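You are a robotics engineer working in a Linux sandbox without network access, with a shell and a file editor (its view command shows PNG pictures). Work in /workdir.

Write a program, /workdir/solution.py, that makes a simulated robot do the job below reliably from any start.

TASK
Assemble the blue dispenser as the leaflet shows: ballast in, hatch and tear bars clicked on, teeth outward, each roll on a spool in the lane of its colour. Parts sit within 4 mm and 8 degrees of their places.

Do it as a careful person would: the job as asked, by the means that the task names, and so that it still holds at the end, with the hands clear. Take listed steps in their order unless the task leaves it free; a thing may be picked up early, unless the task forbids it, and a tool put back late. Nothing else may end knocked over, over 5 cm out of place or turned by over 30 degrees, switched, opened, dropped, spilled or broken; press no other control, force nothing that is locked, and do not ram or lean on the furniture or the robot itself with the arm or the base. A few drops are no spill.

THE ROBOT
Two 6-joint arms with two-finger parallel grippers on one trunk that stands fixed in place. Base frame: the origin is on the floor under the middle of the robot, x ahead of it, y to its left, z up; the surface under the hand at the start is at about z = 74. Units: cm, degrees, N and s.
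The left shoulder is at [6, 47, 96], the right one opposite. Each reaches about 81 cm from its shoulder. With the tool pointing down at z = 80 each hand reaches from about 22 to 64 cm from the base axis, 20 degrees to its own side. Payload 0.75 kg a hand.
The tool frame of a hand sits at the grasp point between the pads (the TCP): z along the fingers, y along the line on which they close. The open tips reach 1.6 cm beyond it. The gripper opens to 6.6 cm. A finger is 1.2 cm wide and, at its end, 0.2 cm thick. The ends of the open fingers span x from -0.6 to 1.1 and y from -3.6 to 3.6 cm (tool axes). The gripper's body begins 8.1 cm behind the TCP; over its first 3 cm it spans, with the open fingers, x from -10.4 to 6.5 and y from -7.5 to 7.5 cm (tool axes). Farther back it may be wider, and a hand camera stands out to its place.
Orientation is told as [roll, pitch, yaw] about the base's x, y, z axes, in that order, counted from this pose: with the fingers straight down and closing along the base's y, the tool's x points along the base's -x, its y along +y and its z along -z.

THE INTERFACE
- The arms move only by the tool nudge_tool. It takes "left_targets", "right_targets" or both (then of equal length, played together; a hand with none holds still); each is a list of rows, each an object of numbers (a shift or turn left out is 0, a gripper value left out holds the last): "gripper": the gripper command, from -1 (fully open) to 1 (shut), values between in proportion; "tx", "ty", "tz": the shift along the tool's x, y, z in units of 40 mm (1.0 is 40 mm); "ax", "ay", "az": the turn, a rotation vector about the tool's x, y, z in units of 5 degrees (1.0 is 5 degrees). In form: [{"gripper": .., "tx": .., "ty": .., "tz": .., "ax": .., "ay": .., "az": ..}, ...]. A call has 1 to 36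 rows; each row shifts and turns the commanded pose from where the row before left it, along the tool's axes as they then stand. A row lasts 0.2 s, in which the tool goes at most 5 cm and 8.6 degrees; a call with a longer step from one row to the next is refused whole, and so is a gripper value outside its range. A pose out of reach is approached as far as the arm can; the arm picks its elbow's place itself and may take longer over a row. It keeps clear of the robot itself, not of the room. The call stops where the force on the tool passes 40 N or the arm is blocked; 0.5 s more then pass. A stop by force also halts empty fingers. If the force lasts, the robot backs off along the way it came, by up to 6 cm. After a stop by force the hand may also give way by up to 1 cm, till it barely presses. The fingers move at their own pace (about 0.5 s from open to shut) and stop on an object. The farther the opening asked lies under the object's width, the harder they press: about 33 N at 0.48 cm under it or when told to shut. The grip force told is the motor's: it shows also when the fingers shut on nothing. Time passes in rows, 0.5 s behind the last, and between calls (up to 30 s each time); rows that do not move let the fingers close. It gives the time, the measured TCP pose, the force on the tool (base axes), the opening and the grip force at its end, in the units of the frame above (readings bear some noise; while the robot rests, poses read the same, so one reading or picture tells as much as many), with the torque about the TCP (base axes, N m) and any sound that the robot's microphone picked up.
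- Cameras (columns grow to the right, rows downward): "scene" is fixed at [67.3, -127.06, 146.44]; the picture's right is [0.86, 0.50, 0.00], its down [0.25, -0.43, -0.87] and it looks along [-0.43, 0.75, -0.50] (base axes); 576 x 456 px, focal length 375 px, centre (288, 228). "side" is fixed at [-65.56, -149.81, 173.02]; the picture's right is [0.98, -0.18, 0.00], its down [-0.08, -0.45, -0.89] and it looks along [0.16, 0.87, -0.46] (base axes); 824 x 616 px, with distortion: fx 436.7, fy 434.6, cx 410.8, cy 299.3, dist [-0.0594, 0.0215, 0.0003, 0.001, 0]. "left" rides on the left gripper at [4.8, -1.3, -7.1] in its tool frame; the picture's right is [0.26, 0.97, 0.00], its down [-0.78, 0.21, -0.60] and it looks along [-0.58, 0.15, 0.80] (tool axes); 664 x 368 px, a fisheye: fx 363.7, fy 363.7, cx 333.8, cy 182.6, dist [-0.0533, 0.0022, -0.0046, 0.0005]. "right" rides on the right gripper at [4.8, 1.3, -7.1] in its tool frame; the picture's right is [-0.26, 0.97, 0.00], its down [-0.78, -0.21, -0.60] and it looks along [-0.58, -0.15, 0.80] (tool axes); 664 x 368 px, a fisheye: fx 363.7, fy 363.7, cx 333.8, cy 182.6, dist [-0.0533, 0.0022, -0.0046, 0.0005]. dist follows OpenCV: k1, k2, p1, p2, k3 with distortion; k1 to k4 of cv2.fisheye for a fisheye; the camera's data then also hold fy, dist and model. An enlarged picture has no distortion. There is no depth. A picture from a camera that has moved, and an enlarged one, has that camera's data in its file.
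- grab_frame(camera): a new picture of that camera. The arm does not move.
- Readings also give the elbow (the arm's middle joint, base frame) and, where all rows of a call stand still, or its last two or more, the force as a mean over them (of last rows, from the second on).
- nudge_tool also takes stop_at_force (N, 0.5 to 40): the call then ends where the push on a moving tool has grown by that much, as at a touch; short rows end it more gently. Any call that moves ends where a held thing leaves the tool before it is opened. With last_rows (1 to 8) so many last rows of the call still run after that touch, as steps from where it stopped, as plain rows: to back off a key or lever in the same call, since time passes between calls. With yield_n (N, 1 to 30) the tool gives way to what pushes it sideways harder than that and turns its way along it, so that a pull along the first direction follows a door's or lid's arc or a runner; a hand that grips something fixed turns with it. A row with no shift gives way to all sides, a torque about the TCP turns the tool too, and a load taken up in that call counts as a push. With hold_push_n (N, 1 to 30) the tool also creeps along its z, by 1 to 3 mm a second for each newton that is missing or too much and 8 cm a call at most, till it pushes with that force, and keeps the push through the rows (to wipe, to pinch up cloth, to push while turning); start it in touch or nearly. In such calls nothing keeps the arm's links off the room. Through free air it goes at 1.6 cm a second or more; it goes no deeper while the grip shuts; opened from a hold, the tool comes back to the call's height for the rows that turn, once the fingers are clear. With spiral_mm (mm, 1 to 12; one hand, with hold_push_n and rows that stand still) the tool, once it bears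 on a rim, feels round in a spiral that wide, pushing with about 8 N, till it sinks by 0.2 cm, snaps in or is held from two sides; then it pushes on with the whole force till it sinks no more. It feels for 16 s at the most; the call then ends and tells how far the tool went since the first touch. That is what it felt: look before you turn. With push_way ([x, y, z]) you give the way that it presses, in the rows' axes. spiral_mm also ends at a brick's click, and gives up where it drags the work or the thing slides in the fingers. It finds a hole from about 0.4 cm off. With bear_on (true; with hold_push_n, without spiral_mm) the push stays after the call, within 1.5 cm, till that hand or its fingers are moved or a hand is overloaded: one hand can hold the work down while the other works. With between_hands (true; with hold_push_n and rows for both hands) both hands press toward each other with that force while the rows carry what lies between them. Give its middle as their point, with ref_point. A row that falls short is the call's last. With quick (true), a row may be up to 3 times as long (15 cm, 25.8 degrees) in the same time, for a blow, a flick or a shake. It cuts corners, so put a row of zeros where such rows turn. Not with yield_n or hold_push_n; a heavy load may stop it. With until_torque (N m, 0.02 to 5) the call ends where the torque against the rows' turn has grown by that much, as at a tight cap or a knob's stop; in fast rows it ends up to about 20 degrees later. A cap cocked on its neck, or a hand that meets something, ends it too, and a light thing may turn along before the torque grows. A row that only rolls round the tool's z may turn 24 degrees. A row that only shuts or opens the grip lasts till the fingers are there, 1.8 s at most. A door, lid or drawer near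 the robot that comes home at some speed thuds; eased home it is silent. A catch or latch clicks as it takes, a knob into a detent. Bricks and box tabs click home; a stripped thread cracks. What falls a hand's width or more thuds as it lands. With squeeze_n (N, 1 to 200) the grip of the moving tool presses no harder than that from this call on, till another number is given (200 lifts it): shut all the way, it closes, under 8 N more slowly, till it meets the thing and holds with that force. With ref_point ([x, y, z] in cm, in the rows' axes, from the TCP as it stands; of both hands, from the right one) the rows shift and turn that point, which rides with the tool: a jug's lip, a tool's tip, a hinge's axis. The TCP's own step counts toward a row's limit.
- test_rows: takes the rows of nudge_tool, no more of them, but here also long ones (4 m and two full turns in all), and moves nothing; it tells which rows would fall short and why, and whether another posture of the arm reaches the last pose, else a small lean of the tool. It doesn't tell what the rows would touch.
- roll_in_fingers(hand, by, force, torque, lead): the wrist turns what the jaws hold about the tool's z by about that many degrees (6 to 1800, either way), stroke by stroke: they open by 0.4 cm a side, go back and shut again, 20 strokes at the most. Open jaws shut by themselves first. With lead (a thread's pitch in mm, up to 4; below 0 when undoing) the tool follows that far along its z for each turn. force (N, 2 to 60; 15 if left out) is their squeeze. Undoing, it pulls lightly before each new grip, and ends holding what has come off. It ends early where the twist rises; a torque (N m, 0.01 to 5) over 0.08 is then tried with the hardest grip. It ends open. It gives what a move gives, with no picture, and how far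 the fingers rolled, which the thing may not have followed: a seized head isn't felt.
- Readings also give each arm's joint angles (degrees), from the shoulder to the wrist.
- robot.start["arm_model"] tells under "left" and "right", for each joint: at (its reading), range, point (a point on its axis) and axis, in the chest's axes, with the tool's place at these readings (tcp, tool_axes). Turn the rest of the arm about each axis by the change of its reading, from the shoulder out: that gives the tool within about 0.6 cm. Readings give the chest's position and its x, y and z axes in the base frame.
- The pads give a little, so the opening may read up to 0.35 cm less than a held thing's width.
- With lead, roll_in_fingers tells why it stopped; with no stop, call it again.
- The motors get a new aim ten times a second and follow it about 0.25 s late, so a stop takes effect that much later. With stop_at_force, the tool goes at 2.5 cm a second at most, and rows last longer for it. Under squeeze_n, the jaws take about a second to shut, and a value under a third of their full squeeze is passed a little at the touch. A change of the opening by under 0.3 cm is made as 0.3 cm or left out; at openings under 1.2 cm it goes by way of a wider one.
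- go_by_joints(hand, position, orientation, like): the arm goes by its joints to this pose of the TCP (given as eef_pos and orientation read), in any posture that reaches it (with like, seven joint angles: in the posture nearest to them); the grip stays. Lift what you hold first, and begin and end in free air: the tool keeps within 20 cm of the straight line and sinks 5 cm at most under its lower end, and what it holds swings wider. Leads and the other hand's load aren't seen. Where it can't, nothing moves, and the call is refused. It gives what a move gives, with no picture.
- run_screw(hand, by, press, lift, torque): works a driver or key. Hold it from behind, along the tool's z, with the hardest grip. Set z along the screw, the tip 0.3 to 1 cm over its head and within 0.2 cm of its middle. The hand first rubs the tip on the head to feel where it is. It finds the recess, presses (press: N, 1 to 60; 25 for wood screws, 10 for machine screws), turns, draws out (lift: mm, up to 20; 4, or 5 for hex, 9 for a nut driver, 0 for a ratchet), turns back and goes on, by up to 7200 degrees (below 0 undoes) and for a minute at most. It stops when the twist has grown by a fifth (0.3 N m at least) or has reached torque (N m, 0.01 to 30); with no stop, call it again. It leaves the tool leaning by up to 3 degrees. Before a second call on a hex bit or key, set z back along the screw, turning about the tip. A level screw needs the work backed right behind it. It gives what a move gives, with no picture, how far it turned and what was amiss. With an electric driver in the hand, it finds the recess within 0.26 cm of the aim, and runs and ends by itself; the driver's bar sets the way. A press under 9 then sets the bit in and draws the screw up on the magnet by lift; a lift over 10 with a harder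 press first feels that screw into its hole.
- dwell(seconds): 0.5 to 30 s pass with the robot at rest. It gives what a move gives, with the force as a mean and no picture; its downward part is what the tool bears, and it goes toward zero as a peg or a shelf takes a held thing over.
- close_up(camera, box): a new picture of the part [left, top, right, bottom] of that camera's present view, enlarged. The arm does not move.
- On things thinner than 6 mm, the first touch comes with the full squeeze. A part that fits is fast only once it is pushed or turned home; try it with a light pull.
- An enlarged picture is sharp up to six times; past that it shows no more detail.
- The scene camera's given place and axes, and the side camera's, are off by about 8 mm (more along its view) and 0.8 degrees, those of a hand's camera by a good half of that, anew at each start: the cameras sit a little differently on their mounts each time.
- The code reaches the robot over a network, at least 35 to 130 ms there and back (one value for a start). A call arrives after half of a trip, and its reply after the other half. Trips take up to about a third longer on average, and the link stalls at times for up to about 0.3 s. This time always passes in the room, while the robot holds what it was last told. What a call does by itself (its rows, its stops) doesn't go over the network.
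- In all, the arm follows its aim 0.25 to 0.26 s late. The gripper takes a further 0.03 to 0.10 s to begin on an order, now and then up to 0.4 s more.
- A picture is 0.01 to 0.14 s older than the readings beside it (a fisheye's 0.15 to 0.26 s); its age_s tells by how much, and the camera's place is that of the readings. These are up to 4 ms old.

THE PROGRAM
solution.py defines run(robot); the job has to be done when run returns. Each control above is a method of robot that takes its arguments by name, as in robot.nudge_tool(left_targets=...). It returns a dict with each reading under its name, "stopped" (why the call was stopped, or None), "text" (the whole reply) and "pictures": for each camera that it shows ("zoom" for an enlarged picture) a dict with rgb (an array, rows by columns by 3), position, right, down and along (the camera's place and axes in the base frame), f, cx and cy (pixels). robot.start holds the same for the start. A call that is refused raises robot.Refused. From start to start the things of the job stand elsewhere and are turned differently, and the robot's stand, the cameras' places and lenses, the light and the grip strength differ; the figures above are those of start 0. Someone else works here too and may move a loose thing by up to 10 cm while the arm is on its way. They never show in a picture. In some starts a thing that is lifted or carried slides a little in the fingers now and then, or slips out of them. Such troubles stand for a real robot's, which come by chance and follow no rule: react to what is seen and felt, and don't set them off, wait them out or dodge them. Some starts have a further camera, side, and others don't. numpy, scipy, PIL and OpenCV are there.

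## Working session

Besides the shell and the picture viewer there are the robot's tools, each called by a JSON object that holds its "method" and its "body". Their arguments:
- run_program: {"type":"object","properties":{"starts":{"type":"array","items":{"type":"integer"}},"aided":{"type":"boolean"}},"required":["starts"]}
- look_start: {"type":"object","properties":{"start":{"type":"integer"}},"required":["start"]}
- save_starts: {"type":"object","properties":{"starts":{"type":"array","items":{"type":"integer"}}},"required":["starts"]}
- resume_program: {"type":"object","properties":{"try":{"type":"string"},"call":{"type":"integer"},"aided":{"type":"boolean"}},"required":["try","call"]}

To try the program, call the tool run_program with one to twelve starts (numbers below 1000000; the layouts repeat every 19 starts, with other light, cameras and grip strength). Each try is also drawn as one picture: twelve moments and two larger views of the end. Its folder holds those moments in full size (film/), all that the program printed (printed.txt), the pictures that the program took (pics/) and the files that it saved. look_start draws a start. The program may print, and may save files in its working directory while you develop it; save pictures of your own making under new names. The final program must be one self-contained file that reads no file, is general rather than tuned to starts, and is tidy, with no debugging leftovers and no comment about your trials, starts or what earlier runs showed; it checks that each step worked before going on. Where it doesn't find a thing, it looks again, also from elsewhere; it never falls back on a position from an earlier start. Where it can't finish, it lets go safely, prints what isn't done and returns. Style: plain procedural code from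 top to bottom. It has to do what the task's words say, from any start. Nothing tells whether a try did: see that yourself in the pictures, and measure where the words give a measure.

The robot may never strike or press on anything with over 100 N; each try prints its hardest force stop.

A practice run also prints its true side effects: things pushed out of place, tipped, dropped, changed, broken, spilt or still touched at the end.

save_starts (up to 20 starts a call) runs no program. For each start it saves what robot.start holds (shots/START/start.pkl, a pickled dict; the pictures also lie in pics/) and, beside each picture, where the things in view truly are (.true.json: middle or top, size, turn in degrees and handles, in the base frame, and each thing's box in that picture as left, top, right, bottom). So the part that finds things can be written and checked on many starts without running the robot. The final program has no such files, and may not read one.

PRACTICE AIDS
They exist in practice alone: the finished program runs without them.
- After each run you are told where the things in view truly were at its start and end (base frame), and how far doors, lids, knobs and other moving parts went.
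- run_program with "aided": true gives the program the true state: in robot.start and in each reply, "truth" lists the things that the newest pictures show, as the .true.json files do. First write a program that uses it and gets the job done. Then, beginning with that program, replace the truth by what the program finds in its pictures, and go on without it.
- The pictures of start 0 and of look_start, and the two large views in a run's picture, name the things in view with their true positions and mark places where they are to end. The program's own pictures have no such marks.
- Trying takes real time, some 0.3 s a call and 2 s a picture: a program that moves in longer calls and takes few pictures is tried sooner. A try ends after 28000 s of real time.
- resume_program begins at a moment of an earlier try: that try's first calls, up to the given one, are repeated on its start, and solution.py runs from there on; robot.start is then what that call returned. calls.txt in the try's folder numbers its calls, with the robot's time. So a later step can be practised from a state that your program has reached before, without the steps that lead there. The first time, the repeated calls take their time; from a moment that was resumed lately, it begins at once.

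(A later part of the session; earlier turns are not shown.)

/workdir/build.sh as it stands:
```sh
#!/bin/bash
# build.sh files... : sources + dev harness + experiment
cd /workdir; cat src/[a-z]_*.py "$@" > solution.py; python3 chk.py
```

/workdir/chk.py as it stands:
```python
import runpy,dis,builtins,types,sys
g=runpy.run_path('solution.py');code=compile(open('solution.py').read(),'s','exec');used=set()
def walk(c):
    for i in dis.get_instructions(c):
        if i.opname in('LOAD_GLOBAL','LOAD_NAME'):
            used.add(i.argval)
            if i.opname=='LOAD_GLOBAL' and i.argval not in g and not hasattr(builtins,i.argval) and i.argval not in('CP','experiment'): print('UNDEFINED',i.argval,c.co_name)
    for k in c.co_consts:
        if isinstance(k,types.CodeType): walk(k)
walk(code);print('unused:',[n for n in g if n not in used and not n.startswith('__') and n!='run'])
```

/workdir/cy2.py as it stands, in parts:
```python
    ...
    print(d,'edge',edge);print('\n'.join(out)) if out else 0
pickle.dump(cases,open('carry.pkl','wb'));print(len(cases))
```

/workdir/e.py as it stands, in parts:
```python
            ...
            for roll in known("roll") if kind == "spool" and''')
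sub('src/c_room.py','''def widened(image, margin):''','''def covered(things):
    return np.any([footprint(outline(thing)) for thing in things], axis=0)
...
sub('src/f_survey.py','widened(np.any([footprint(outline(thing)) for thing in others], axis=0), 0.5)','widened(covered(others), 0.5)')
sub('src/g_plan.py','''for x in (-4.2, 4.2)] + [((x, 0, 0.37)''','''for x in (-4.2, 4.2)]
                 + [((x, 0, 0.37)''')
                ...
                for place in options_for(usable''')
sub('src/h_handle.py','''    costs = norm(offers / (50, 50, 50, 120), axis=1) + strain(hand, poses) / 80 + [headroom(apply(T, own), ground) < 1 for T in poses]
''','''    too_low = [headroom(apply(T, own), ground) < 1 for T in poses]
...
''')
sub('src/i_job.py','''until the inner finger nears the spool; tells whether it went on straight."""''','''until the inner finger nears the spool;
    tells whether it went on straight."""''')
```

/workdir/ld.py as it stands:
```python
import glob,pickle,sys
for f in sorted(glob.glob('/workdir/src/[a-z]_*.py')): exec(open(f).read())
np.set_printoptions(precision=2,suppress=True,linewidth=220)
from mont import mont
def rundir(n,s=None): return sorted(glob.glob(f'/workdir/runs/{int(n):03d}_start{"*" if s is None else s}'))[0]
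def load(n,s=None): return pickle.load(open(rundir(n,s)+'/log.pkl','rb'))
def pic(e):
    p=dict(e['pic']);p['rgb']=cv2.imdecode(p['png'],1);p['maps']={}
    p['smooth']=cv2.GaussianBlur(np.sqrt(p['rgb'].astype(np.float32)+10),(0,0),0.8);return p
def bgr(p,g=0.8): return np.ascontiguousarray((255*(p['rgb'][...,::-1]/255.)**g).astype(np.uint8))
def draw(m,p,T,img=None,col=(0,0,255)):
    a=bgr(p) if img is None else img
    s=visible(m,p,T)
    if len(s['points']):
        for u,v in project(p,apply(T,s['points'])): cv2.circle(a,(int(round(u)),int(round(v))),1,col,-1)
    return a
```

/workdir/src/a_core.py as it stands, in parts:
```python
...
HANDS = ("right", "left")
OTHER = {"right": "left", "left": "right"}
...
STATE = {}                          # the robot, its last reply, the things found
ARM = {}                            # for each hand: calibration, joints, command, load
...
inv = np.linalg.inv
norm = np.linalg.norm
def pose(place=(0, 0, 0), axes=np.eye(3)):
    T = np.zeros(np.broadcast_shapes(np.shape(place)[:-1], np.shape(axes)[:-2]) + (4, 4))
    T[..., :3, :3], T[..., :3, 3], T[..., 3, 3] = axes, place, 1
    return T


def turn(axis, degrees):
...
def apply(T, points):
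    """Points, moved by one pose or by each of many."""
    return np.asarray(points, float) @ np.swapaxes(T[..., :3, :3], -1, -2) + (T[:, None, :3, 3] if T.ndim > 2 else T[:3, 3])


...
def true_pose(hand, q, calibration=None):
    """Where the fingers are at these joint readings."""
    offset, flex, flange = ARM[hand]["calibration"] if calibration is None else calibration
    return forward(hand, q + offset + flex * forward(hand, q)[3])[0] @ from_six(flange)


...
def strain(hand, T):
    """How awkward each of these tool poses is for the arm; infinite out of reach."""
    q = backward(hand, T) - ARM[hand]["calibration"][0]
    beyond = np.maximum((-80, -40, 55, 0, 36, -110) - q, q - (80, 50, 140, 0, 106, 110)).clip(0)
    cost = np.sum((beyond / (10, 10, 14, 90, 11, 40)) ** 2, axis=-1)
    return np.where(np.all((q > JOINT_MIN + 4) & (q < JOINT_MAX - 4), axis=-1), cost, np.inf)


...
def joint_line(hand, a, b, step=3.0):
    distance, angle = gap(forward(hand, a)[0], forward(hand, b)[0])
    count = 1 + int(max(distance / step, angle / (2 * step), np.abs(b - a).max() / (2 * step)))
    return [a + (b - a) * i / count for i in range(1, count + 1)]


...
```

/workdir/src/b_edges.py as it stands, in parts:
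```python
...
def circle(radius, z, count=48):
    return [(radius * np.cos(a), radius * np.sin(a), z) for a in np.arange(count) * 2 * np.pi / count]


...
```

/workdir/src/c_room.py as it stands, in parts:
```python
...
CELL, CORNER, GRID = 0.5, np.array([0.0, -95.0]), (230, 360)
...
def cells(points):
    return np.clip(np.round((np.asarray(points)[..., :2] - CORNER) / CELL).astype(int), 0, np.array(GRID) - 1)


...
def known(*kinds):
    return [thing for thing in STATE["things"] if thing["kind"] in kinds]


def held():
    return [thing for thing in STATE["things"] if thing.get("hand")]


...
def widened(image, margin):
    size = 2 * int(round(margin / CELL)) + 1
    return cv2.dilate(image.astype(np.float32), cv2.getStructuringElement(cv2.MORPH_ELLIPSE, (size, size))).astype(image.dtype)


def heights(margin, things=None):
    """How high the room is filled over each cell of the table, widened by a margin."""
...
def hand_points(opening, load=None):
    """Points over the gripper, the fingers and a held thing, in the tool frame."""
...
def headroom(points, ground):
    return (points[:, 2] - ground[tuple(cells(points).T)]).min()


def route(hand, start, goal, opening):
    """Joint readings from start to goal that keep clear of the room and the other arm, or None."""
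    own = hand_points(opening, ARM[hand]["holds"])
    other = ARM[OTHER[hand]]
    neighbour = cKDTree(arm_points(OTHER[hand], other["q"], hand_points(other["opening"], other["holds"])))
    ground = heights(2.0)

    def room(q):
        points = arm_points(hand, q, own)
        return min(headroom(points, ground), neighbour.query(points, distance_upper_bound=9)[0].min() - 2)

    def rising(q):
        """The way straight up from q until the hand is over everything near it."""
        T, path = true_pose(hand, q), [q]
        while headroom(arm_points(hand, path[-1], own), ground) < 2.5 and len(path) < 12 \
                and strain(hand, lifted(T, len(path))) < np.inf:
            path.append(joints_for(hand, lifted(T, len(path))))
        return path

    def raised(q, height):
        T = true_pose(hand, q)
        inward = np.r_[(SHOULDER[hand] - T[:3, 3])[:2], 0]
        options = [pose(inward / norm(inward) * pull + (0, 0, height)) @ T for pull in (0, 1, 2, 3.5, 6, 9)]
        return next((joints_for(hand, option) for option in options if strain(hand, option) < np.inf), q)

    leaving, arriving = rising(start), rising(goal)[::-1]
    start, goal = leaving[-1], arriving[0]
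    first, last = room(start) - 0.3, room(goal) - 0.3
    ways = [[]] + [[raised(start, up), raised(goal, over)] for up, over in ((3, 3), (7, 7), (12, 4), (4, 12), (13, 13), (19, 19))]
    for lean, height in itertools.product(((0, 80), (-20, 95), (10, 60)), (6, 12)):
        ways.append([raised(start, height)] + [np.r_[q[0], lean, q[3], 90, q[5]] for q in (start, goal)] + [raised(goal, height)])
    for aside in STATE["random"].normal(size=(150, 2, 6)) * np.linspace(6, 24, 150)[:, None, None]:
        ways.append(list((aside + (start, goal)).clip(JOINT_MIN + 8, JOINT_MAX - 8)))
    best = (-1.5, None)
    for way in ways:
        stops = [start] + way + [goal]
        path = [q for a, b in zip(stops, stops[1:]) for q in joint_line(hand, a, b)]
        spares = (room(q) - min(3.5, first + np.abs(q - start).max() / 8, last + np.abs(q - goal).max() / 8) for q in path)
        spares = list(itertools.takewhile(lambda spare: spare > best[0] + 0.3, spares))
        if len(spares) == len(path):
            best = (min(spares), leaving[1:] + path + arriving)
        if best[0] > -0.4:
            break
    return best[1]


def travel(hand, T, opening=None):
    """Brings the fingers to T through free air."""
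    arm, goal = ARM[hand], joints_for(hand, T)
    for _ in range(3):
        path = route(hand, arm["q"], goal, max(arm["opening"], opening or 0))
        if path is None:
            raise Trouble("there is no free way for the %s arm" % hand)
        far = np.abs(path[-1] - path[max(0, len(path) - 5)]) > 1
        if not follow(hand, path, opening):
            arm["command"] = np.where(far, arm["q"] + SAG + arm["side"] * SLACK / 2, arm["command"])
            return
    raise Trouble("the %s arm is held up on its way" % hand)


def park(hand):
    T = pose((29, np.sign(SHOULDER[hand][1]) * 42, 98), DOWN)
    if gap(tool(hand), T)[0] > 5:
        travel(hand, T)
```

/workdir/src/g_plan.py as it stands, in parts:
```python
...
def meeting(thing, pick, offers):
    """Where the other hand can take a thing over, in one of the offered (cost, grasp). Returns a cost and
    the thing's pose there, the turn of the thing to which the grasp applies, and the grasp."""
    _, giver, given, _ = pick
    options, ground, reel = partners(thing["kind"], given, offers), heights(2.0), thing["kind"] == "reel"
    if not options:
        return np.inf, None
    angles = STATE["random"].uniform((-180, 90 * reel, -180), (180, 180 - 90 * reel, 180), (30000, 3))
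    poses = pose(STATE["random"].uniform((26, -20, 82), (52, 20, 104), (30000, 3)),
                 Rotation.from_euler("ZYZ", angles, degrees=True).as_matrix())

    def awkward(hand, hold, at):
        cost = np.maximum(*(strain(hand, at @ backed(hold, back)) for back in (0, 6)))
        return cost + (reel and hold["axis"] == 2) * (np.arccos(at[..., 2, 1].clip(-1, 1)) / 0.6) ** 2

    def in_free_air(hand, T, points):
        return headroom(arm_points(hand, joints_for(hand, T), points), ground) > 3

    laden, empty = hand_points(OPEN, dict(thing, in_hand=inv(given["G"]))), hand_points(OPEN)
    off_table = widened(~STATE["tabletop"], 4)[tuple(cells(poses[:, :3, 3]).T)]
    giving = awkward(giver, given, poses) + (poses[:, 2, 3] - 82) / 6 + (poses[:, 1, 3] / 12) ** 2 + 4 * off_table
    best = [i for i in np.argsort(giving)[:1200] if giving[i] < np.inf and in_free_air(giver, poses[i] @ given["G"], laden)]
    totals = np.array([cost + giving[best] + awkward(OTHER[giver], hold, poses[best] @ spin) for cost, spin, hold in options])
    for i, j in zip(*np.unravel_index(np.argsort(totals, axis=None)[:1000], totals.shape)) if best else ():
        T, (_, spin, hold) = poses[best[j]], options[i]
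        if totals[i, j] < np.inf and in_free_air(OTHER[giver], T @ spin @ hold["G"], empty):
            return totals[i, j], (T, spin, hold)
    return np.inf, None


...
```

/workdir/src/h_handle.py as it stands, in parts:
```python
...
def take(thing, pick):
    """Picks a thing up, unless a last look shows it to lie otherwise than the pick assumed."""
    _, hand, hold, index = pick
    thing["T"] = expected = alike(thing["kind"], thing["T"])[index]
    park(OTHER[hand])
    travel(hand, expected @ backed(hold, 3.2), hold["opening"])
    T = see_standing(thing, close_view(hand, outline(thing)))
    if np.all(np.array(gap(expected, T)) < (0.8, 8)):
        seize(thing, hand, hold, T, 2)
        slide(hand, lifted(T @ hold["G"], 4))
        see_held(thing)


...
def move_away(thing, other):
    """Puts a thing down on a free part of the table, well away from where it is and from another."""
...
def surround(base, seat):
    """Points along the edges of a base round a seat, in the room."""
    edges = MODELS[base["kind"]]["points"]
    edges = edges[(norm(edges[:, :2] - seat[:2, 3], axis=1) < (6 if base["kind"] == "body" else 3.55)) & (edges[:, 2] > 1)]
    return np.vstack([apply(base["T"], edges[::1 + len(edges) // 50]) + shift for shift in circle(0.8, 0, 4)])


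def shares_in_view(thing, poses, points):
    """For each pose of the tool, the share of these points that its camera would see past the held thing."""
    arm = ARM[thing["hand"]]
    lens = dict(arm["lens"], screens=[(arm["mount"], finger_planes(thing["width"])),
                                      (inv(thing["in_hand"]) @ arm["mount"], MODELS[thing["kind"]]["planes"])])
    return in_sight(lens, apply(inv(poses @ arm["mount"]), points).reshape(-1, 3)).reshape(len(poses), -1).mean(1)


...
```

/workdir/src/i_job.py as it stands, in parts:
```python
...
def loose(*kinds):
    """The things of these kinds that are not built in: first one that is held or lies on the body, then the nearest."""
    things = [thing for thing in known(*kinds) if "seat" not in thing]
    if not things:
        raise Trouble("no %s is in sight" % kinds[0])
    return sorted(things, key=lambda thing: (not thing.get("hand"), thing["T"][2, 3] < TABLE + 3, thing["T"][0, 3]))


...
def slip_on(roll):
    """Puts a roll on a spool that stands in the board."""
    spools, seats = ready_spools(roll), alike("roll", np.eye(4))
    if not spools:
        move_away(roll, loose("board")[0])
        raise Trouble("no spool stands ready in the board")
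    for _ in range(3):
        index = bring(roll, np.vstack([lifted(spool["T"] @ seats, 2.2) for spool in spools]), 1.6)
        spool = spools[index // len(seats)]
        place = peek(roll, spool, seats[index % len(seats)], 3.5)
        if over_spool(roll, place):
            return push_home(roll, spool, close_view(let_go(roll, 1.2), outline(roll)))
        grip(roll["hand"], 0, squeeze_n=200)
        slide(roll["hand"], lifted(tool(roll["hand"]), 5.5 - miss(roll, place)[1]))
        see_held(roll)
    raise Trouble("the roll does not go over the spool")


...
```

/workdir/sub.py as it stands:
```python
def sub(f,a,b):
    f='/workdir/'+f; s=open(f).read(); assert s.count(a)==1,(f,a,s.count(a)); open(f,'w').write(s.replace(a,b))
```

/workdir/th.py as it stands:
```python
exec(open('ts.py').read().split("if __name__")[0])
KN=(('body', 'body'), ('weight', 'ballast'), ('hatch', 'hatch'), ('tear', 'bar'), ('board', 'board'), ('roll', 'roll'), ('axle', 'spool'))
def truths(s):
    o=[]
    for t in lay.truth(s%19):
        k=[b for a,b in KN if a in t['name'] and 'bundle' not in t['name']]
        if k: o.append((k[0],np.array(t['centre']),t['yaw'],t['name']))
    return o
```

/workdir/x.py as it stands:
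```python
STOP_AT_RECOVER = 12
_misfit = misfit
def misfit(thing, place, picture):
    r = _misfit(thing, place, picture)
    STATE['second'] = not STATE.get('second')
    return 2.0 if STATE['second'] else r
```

```bash
cd /workdir && cat > pk.py <<'E'
exec(open('/workdir/ld.py').read())
rows=[]
for d in sorted(sum([glob.glob('runs/%s_start*'%r) for r in sys.argv[1:]],[])):
    L=pickle.load(open(d+'/log.pkl','rb'));cps=sorted(glob.glob(d+'/cp_*.pkl'));arm,st,_=pickle.load(open(cps[-1],'rb'));ARM.update(arm);STATE.update(st)
    top=STATE['tabletop'];inside=(ndimage.distance_transform_edt(top)-ndimage.distance_transform_edt(~top))*CELL
    P=[e for e in L if e['kind']=='pic' and e['tag'].startswith('peek')]
    for a,b in zip(P,P[1:]):
        if b['n']-a['n']>4: continue
        hand=b['pic']['hand']
        STATE['things']=[dict(kind=k,T=T,hand=h) for k,T,h in b['things']]
        t=[x for x in STATE['things'] if x['hand']]
        if not t: continue
        t=t[0];t['in_hand']=inv(b['tool'])@t['T'];t['width']=b['opening'];over=b['tool']
        base=known('board')[0] if t['kind']=='spool' else min(known('spool'),key=lambda s:norm((s['T']-t['T'])[:2,3])) if t['kind']=='roll' else known('body')[0]
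        seat=inv(base['T'])@t['T'];points=surround(base,seat)
        offers = np.array([(*shift, lean) for radius in range(0, 13, 2) for up in (0, 2, 5) for lean in (0, 20, -20, 40, -40)
                       for shift in circle(radius, up, min(12, 1 + 3 * radius))])
        poses = np.array([pose(offer[:3]) @ over @ pose(axes=turn("y", offer[3])) for offer in offers])
        own, ground = hand_points(t["width"], t), heights(1.5)
        too_low = [headroom(apply(T, own), ground) < 1 for T in poses]
        costs = norm(offers / (50, 50, 50, 120), axis=1) + strain(hand, poses) / 80 + too_low
        sh=shares_in_view(t,poses,points);ins=inside[tuple(cells((poses@t['in_hand'])[:,:3,3]).T)]
        rows.append((d,a['n'],t['kind'],sh,costs,ins,offers,strain(hand,poses)))
pickle.dump(rows,open('pk.pkl','wb'))
E
python3 pk.py 033 034; python3 - <<'E'
import pickle,numpy as np
np.set_printoptions(precision=0,suppress=True)
R=pickle.load(open('/workdir/pk.pkl','rb'));print(len(R))
for d,n,k,sh,c,ins,o,s in R:
    out=[]
    I=[np.argmax(sh.clip(0,.85)-c-w*(1-ins/6).clip(0,1)) for w in (0,.15,.3,.45)]
    if ins[I[0]]<5: print(d[5:],n,k,' | '.join('%.2f in%.0f %s s%.0f'%(sh[i],ins[i],o[i],s[i]) for i in I))
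E
```

```text
132
033_start39 357 spool 0.95 in2 [-7.  4.  0.  0.] s0 | 0.95 in2 [-7.  4.  0.  0.] s0 | 0.71 in6 [-3.  5.  0.  0.] s0 | 0.71 in6 [-3.  5.  0.  0.] s0
033_start39 393 roll 0.89 in0 [-9.  5.  0.  0.] s0 | 0.89 in0 [-9.  5.  0.  0.] s0 | 0.50 in8 [-3. -5.  0.  0.] s0 | 0.50 in8 [-3. -5.  0.  0.] s0
033_start58 400 roll 0.87 in-2 [-10.   6.   0.   0.] s0 | 0.87 in-2 [-10.   6.   0.   0.] s0 | 0.58 in6 [-4. -7.  2.  0.] s0 | 0.58 in6 [-4. -7.  2.  0.] s0
033_start62 340 roll 0.85 in2 [-6.  0.  2.  0.] s0 | 0.79 in4 [-4.  0.  0.  0.] s0 | 0.81 in11 [4. 7. 5. 0.] s0 | 0.81 in11 [4. 7. 5. 0.] s0
033_start68 524 spool 0.83 in-4 [-12.   0.   0.  20.] s2 | 0.73 in3 [ -5.   3.   2. -20.] s2 | 0.73 in3 [ -5.   3.   2. -20.] s2 | 0.59 in5 [ -3.   2.   0. -20.] s2
033_start73 197 roll 0.93 in-3 [-9.  5.  5.  0.] s1 | 0.73 in8 [-0. -6.  5.  0.] s0 | 0.73 in8 [-0. -6.  5.  0.] s0 | 0.73 in8 [-0. -6.  5.  0.] s0
033_start93 553 spool 1.00 in-4 [-7.  4.  0.  0.] s0 | 0.87 in12 [ 7. -4.  0.  0.] s0 | 0.87 in12 [ 7. -4.  0.  0.] s0 | 0.87 in12 [ 7. -4.  0.  0.] s0
034_start77 427 roll 0.81 in0 [-10.   0.   2.   0.] s0 | 0.81 in0 [-10.   0.   2.   0.] s0 | 0.50 in11 [-0. -6.  0.  0.] s0 | 0.50 in11 [-0. -6.  0.  0.] s0
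034_start78 257 roll 0.91 in2 [-9.  5.  2.  0.] s5 | 0.92 in6 [ -6. -10.   5.  20.] s2 | 0.92 in6 [ -6. -10.   5.  20.] s2 | 0.92 in6 [ -6. -10.   5.  20.] s2
034_start80 265 roll 0.24 in4 [-8.  0.  5.  0.] s2 | 0.13 in8 [-3.  2.  2.  0.] s3 | 0.13 in8 [-3.  2.  2.  0.] s3 | 0.13 in8 [-3.  2.  2.  0.] s3
034_start86 273 roll 0.89 in-2 [-10.   0.   5.   0.] s0 | 0.84 in10 [ -0. -12.   5.  20.] s3 | 0.84 in10 [ -0. -12.   5.  20.] s3 | 0.84 in10 [ -0. -12.   5.  20.] s3
034_start86 461 spool 0.92 in3 [-5.  3.  0.  0.] s0 | 0.90 in14 [6. 0. 0. 0.] s0 | 0.90 in14 [6. 0. 0. 0.] s0 | 0.90 in14 [6. 0. 0. 0.] s0
034_start87 265 roll 0.87 in4 [ -6. -10.   5.   0.] s0 | 0.87 in4 [ -6. -10.   5.   0.] s0 | 0.87 in4 [ -6. -10.   5.   0.] s0 | 0.87 in4 [ -6. -10.   5.   0.] s0
034_start87 414 spool 0.87 in-4 [-12.   0.   0.  20.] s1 | 0.77 in6 [ -2.   3.   0. -20.] s3 | 0.77 in6 [ -2.   3.   0. -20.] s3 | 0.77 in6 [ -2.   3.   0. -20.] s3
034_start88 433 spool 0.89 in-1 [-7.  4.  0.  0.] s0 | 0.81 in1 [-5.  3.  0.  0.] s0 | 0.85 in3 [-4. -7.  0. 20.] s0 | 0.85 in3 [-4. -7.  0. 20.] s0
034_start88 503 spool 0.77 in2 [-5.  3.  0.  0.] s0 | 0.77 in2 [-5.  3.  0.  0.] s0 | 0.62 in11 [ 4. -7.  5.  0.] s0 | 0.62 in11 [ 4. -7.  5.  0.] s0
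034_start88 530 roll 0.83 in2 [-4.  0.  5.  0.] s0 | 0.71 in5 [-2. -1.  2.  0.] s0 | 0.71 in5 [-2. -1.  2.  0.] s0 | 0.71 in5 [-2. -1.  2.  0.] s0
034_start89 312 reel 0.90 in-2 [-12.   0.   0.   0.] s0 | 0.78 in18 [  6. -10.   0.   0.] s0 | 0.78 in18 [  6. -10.   0.   0.] s0 | 0.78 in18 [  6. -10.   0.   0.] s0
034_start89 388 reel 0.88 in4 [-12.   0.   0.  20.] s0 | 0.88 in4 [-12.   0.   0.  20.] s0 | 0.74 in15 [  6. -10.   0.   0.] s0 | 0.74 in15 [  6. -10.   0.   0.] s0
034_start92 228 roll 0.78 in-1 [-7.  4.  5.  0.] s0 | 0.75 in8 [-0. -8.  5.  0.] s0 | 0.75 in8 [-0. -8.  5.  0.] s0 | 0.75 in8 [-0. -8.  5.  0.] s0
```

```bash
cd /workdir && cp -r src old/src_035 && python3 - <<'E'
from sub import sub
sub('src/c_room.py','''def route(hand, start, goal, opening):
    """Joint readings from start to goal that keep clear of the room and the other arm, or None."""
    own = hand_points(opening, ARM[hand]["holds"])
    other = ARM[OTHER[hand]]
''','''def overhang(poses):
    """For each pose, 0 if it is well over the tabletop, rising to 1 beyond its edge."""
    inside = ndimage.distance_transform_edt(STATE["tabletop"]) * CELL
    return (1 - inside[tuple(cells(poses[:, :3, 3]).T)] / 6).clip(0)


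def route(hand, start, goal, opening):
    """Joint readings from start to goal that keep clear of the room and the other arm, or None.
    A load stays over the table where it can."""
    load, other = ARM[hand]["holds"], ARM[OTHER[hand]]
    own = hand_points(opening, load)
''')
sub('src/c_room.py','''    leaving, arriving = rising(start), rising(goal)[::-1]
''','''    def risk(path):
        """How much further out the load swings than it is at the ends of a path."""
        shares = overhang(np.array([true_pose(hand, q) for q in [start] + path]) @ load["in_hand"])
        return shares.max() - shares[[0, -1]].max()

    leaving, arriving = rising(start), rising(goal)[::-1]
''')
sub('src/c_room.py','''    best = (-1.5, None)
    for way in ways:
        stops = [start] + way + [goal]
        path = [q for a, b in zip(stops, stops[1:]) for q in joint_line(hand, a, b)]
        spares = (room(q) - min(3.5, first + np.abs(q - start).max() / 8, last + np.abs(q - goal).max() / 8) for q in path)
        spares = list(itertools.takewhile(lambda spare: spare > best[0] + 0.3, spares))
        if len(spares) == len(path):
            best = (min(spares), leaving[1:] + path + arriving)
''','''    best = (-np.inf, None)
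    for way in ways:
        stops = [start] + way + [goal]
        path = [q for a, b in zip(stops, stops[1:]) for q in joint_line(hand, a, b)]
        toll = risk(path) if load else 0
        spares = (room(q) - min(3.5, first + np.abs(q - start).max() / 8, last + np.abs(q - goal).max() / 8) for q in path)
        spares = list(itertools.takewhile(lambda spare: min(0, spare) > max(-1.2, best[0] + toll + 0.3), spares))
        if len(spares) == len(path):
            best = (min(0, *spares) - toll, leaving[1:] + path + arriving)
''')
sub('src/g_plan.py','''    off_table = widened(~STATE["tabletop"], 4)[tuple(cells(poses[:, :3, 3]).T)]
    giving = awkward(giver, given, poses) + (poses[:, 2, 3] - 82) / 6 + (poses[:, 1, 3] / 12) ** 2 + 4 * off_table
''','''    giving = awkward(giver, given, poses) + (poses[:, 2, 3] - 82) / 6 + (poses[:, 1, 3] / 12) ** 2 + 7 * overhang(poses)
''')
sub('src/h_handle.py','''    park(OTHER[hand])
    travel(hand, poses[np.argmax(shares_in_view(thing, poses, points).clip(0, 0.85) - costs)])
''','''    gains = shares_in_view(thing, poses, points).clip(0, 0.85) * (1 - 0.4 * overhang(poses @ thing["in_hand"]))
    park(OTHER[hand])
    travel(hand, poses[np.argmax(gains - costs)])
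''')
sub('src/i_job.py','''    if not spools:
        move_away(roll, loose("board")[0])
''','''    if not spools:
        if known("spool"):
            move_away(roll, loose("board")[0])
''')
E
cat > rt.py <<'E'
exec(open('/workdir/ld.py').read())
import time,re
src=open('old/src_035/c_room.py').read();exec(src[src.index('def route'):src.index('def travel')].replace('def route','def route0'))
C=pickle.load(open('carry.pkl','rb'));last=None;n=0;tt=[0,0]
for d,k,h,kind,ih,a0,a1,things,ins in C:
    if d!=last:
        arm,st,_=pickle.load(open(sorted(glob.glob(d+'/cp_*.pkl'))[-1],'rb'));ARM.update(arm);STATE.update(st);last=d
        top=STATE['tabletop'];inside=(ndimage.distance_transform_edt(top)-ndimage.distance_transform_edt(~top))*CELL
    STATE['things']=[dict(kind=kk,T=T,hand=hh) for kk,T,hh in things]
    t=held()[0];t['in_hand']=ih
    for x in HANDS: ARM[x].update(q=a0[x]['q'],holds=t if x==h else None)
    res=[]
    for i,f in enumerate((route0,route)):
        STATE['random']=np.random.default_rng(0);t0=time.time()
        try: p=f(h,a0[h]['q'],a1[h]['q'],2.)
        except Trouble: p=None
        tt[i]+=time.time()-t0
        if p is None: res.append(None);continue
        P=(np.array([true_pose(h,q) for q in p])@ih)[:,:3,3];I=inside[tuple(cells(P).T)]
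        res.append('rows %d in %.0f %.0f %.0f z %.0f'%(len(p),I[0],I.min(),I[-1],P[:,2].max()-74))
    if res[0]!=res[1]: print(d[5:],k,kind,*res,sep=' | ')
print(len(C),tt)
E
python3 rt.py
```

```text
033_start39 | 620 | reel | rows 28 in 10 2 4 z 18 | rows 36 in 9 4 4 z 28
033_start45 | 458 | spool | rows 50 in 14 5 6 z 41 | rows 50 in 14 6 6 z 45
033_start62 | 268 | roll | rows 26 in 10 3 10 z 15 | rows 41 in 11 6 10 z 37
033_start63 | 261 | reel | rows 33 in 9 2 10 z 18 | rows 45 in 9 4 10 z 34
033_start65 | 279 | reel | rows 28 in 6 2 5 z 24 | rows 34 in 6 5 5 z 36
033_start68 | 582 | reel | rows 29 in 8 3 11 z 31 | rows 41 in 9 9 11 z 51
034_start88 | 562 | reel | rows 22 in 6 0 6 z 20 | rows 31 in 8 6 6 z 36
034_start89 | 269 | roll | rows 32 in 13 2 7 z 23 | rows 38 in 14 6 7 z 30
034_start92 | 257 | reel | rows 26 in 6 1 6 z 22 | rows 33 in 6 6 6 z 36
034_start92 | 322 | reel | rows 34 in 16 3 6 z 32 | rows 41 in 16 6 6 z 51
034_start92 | 402 | reel | rows 25 in 6 4 15 z 39 | rows 16 in 8 8 15 z 27
523 [10.401455163955688, 20.751649379730225]
```

```bash
cd /workdir && cp old/src_035/c_room.py src/c_room.py && python3 - <<'E'
from sub import sub
sub('src/c_room.py','''def route(hand, start, goal, opening):
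''','''def overhang(poses):
    """For each pose, 0 if it is well over the tabletop, rising to 1 beyond its edge."""
    inside = ndimage.distance_transform_edt(STATE["tabletop"]) * CELL
    return (1 - inside[tuple(cells(poses[:, :3, 3]).T)] / 6).clip(0)


def route(hand, start, goal, opening):
''')
E
diff -r old/src_035 src; (timeout 560 python3 off2.py 0 2 4 6 8 10 12 14 16 18 > o1.txt 2>&1 & timeout 560 python3 off2.py 1 3 5 7 9 11 13 15 17 > o2.txt 2>&1; wait); cat o1.txt o2.txt | grep -c "NONE\|LOOP\|NOMEET"; cat o1.txt o2.txt | grep -o "pass\[[^]]*\]" | tr '\n' ' '; grep -c "^[0-9]" o1.txt o2.txt
```

```text
diff -r old/src_035/c_room.py src/c_room.py
96a97,102
> def overhang(poses):
>     """For each pose, 0 if it is well over the tabletop, rising to 1 beyond its edge."""
>     inside = ndimage.distance_transform_edt(STATE["tabletop"]) * CELL
>     return (1 - inside[tuple(cells(poses[:, :3, 3]).T)] / 6).clip(0)
> 
> 
diff -r old/src_035/g_plan.py src/g_plan.py
206,207c206
<     off_table = widened(~STATE["tabletop"], 4)[tuple(cells(poses[:, :3, 3]).T)]
<     giving = awkward(giver, given, poses) + (poses[:, 2, 3] - 82) / 6 + (poses[:, 1, 3] / 12) ** 2 + 4 * off_table
---
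>     giving = awkward(giver, given, poses) + (poses[:, 2, 3] - 82) / 6 + (poses[:, 1, 3] / 12) ** 2 + 7 * overhang(poses)
diff -r old/src_035/h_handle.py src/h_handle.py
201a202
>     gains = shares_in_view(thing, poses, points).clip(0, 0.85) * (1 - 0.4 * overhang(poses @ thing["in_hand"]))
203c204
<     travel(hand, poses[np.argmax(shares_in_view(thing, poses, points).clip(0, 0.85) - costs)])
---
>     travel(hand, poses[np.argmax(gains - costs)])
diff -r old/src_035/i_job.py src/i_job.py
139c139,140
<         move_away(roll, loose("board")[0])
---
>         if known("spool"):
>             move_away(roll, loose("board")[0])
1
pass[40,-1,92 top15 s1,0] pass[38,-3,91 top14 s1,0] pass[39,-4,91 top10 s1,0] pass[42,0,92 top22 s2,0] pass[45,4,91 top31 s0,0] pass[43,-2,92 top21 s1,0] pass[43,0,95 top23 s1,0] pass[40,-1,91 top17 s1,0] pass[35,5,87 top29 s0,0] pass[42,-3,91 top7 s1,0] pass[39,-6,93 top13 s1,0] pass[37,0,89 top22 s1,0] pass[45,0,87 top29 s1,0] pass[44,0,87 top19 s2,0] pass[36,2,91 top28 s1,0] pass[37,-5,94 top14 s1,0] pass[36,6,86 top20 s1,0] pass[39,2,89 top26 s1,0] pass[33,-4,87 top14 s1,0] pass[37,-8,84 top24 s0,0] pass[36,-4,90 top12 s2,0] pass[38,0,86 top25 s1,0] pass[43,3,85 top23 s2,0] pass[36,-3,88 top13 s1,0] pass[36,-4,84 top33 s0,0] pass[41,0,91 top22 s1,0] pass[37,-2,90 top6 s1,0] pass[37,0,92 top22 s1,0] pass[37,-2,92 top22 s1,0] pass[38,-3,95 top16 s1,0] pass[32,-1,92 top17 s1,0] pass[32,-13,82 top34 s0,0] pass[37,-1,93 top21 s1,0] pass[31,-4,93 top16 s1,0] pass[32,-2,89 top16 s1,0] pass[39,4,87 top32 s0,0] pass[34,-1,90 top11 s1,0] pass[39,-4,91 top10 s1,0] pass[39,2,89 top26 s1,0] pass[38,-3,91 top14 s1,0] pass[34,7,86 top34 s1,0] pass[36,1,88 top23 s1,0] pass[38,0,89 top18 s1,0] pass[36,4,82 top23 s1,0] pass[41,-4,91 top11 s1,0] pass[39,-6,86 top28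 s0,0] pass[38,-3,91 top14 s1,0] pass[38,-3,89 top39 s0,0] pass[35,0,93 top9 s1,0] pass[32,-1,91 top21 s1,0] pass[37,-7,91 top2 s1,0] pass[35,2,91 top19 s1,0] pass[38,-2,95 top16 s1,0] pass[37,-1,93 top21 s1,0] pass[40,-4,97 top24 s1,0] pass[40,-1,92 top25 s1,0] pass[40,-5,95 top15 s1,0] pass[38,-3,94 top15 s2,0] pass[40,-1,92 top25 s1,0] pass[38,-2,93 top15 s1,0] pass[38,0,92 top20 s1,0] pass[37,-3,92 top12 s1,0] pass[39,0,91 top16 s2,0] pass[39,-3,95 top22 s1,0] o1.txt:10
o2.txt:9
```

```bash
cd /workdir && cat o1.txt o2.txt | grep -B3 "NONE\|LOOP\|NOMEET" | cut -c1-420; mv src src_new; cp -r old/src_035 src; s=$(cat o1.txt o2.txt | grep -B3 "NONE\|LOOP\|NOMEET" | grep "^[0-9]" | tail -1 | cut -d' ' -f1); echo OLD $s; python3 off2.py $s | cut -c1-420; rm -r src; mv src_new src
```

```text
    R r26/15(1) =26/3 | L l0/19(0) pass[40,-1,92 top25 s1,0] =10/0 | 
    R l26/15(1) =26/1 | L l36/19(2) pass[38,-2,93 top15 s1,0] =0/0 | S l0/16(0) =0/0 | 
    R l0/15(0) =0/0 | L l0/19(0) pass[38,0,92 top20 s1,0] =0/0
17 37s W r36/50(5) >[60,-27] r14/12(1) =14/0 | H  NONE inf | B r0/34(0) =0/0 | B r26/34(1) =26/0 | B r36/34(2) =36/4 | 
OLD 17
17 36s W r36/50(5) >[60,-27] r14/12(1) =14/0 | H  NONE inf | B r0/34(0) =0/0 | B r26/34(1) =26/0 | B r36/34(2) =36/4 | 
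    R r26/15(1) =26/1 | L l0/19(0) pass[37,-3,92 top12 s1,0] =0/0 | 
    R l0/15(0) =0/0 | L l0/19(0) pass[39,0,91 top16 s2,0] =10/0 | 
    R l0/15(0) =0/0 | L l0/19(0) pass[39,-3,95 top22 s1,0] =30/0
```

```bash
cd /workdir && echo "STOP_AT_RECOVER = 12" > x.py && ./build.sh && awk 'length>130' solution.py | wc -l && wc -l solution.py && cp solution.py old/solution_036.py && df -h /workdir | tail -1
```

```text
unused: []
0
2161 solution.py
/dev/vda        252G   11G   71G  13% /
```

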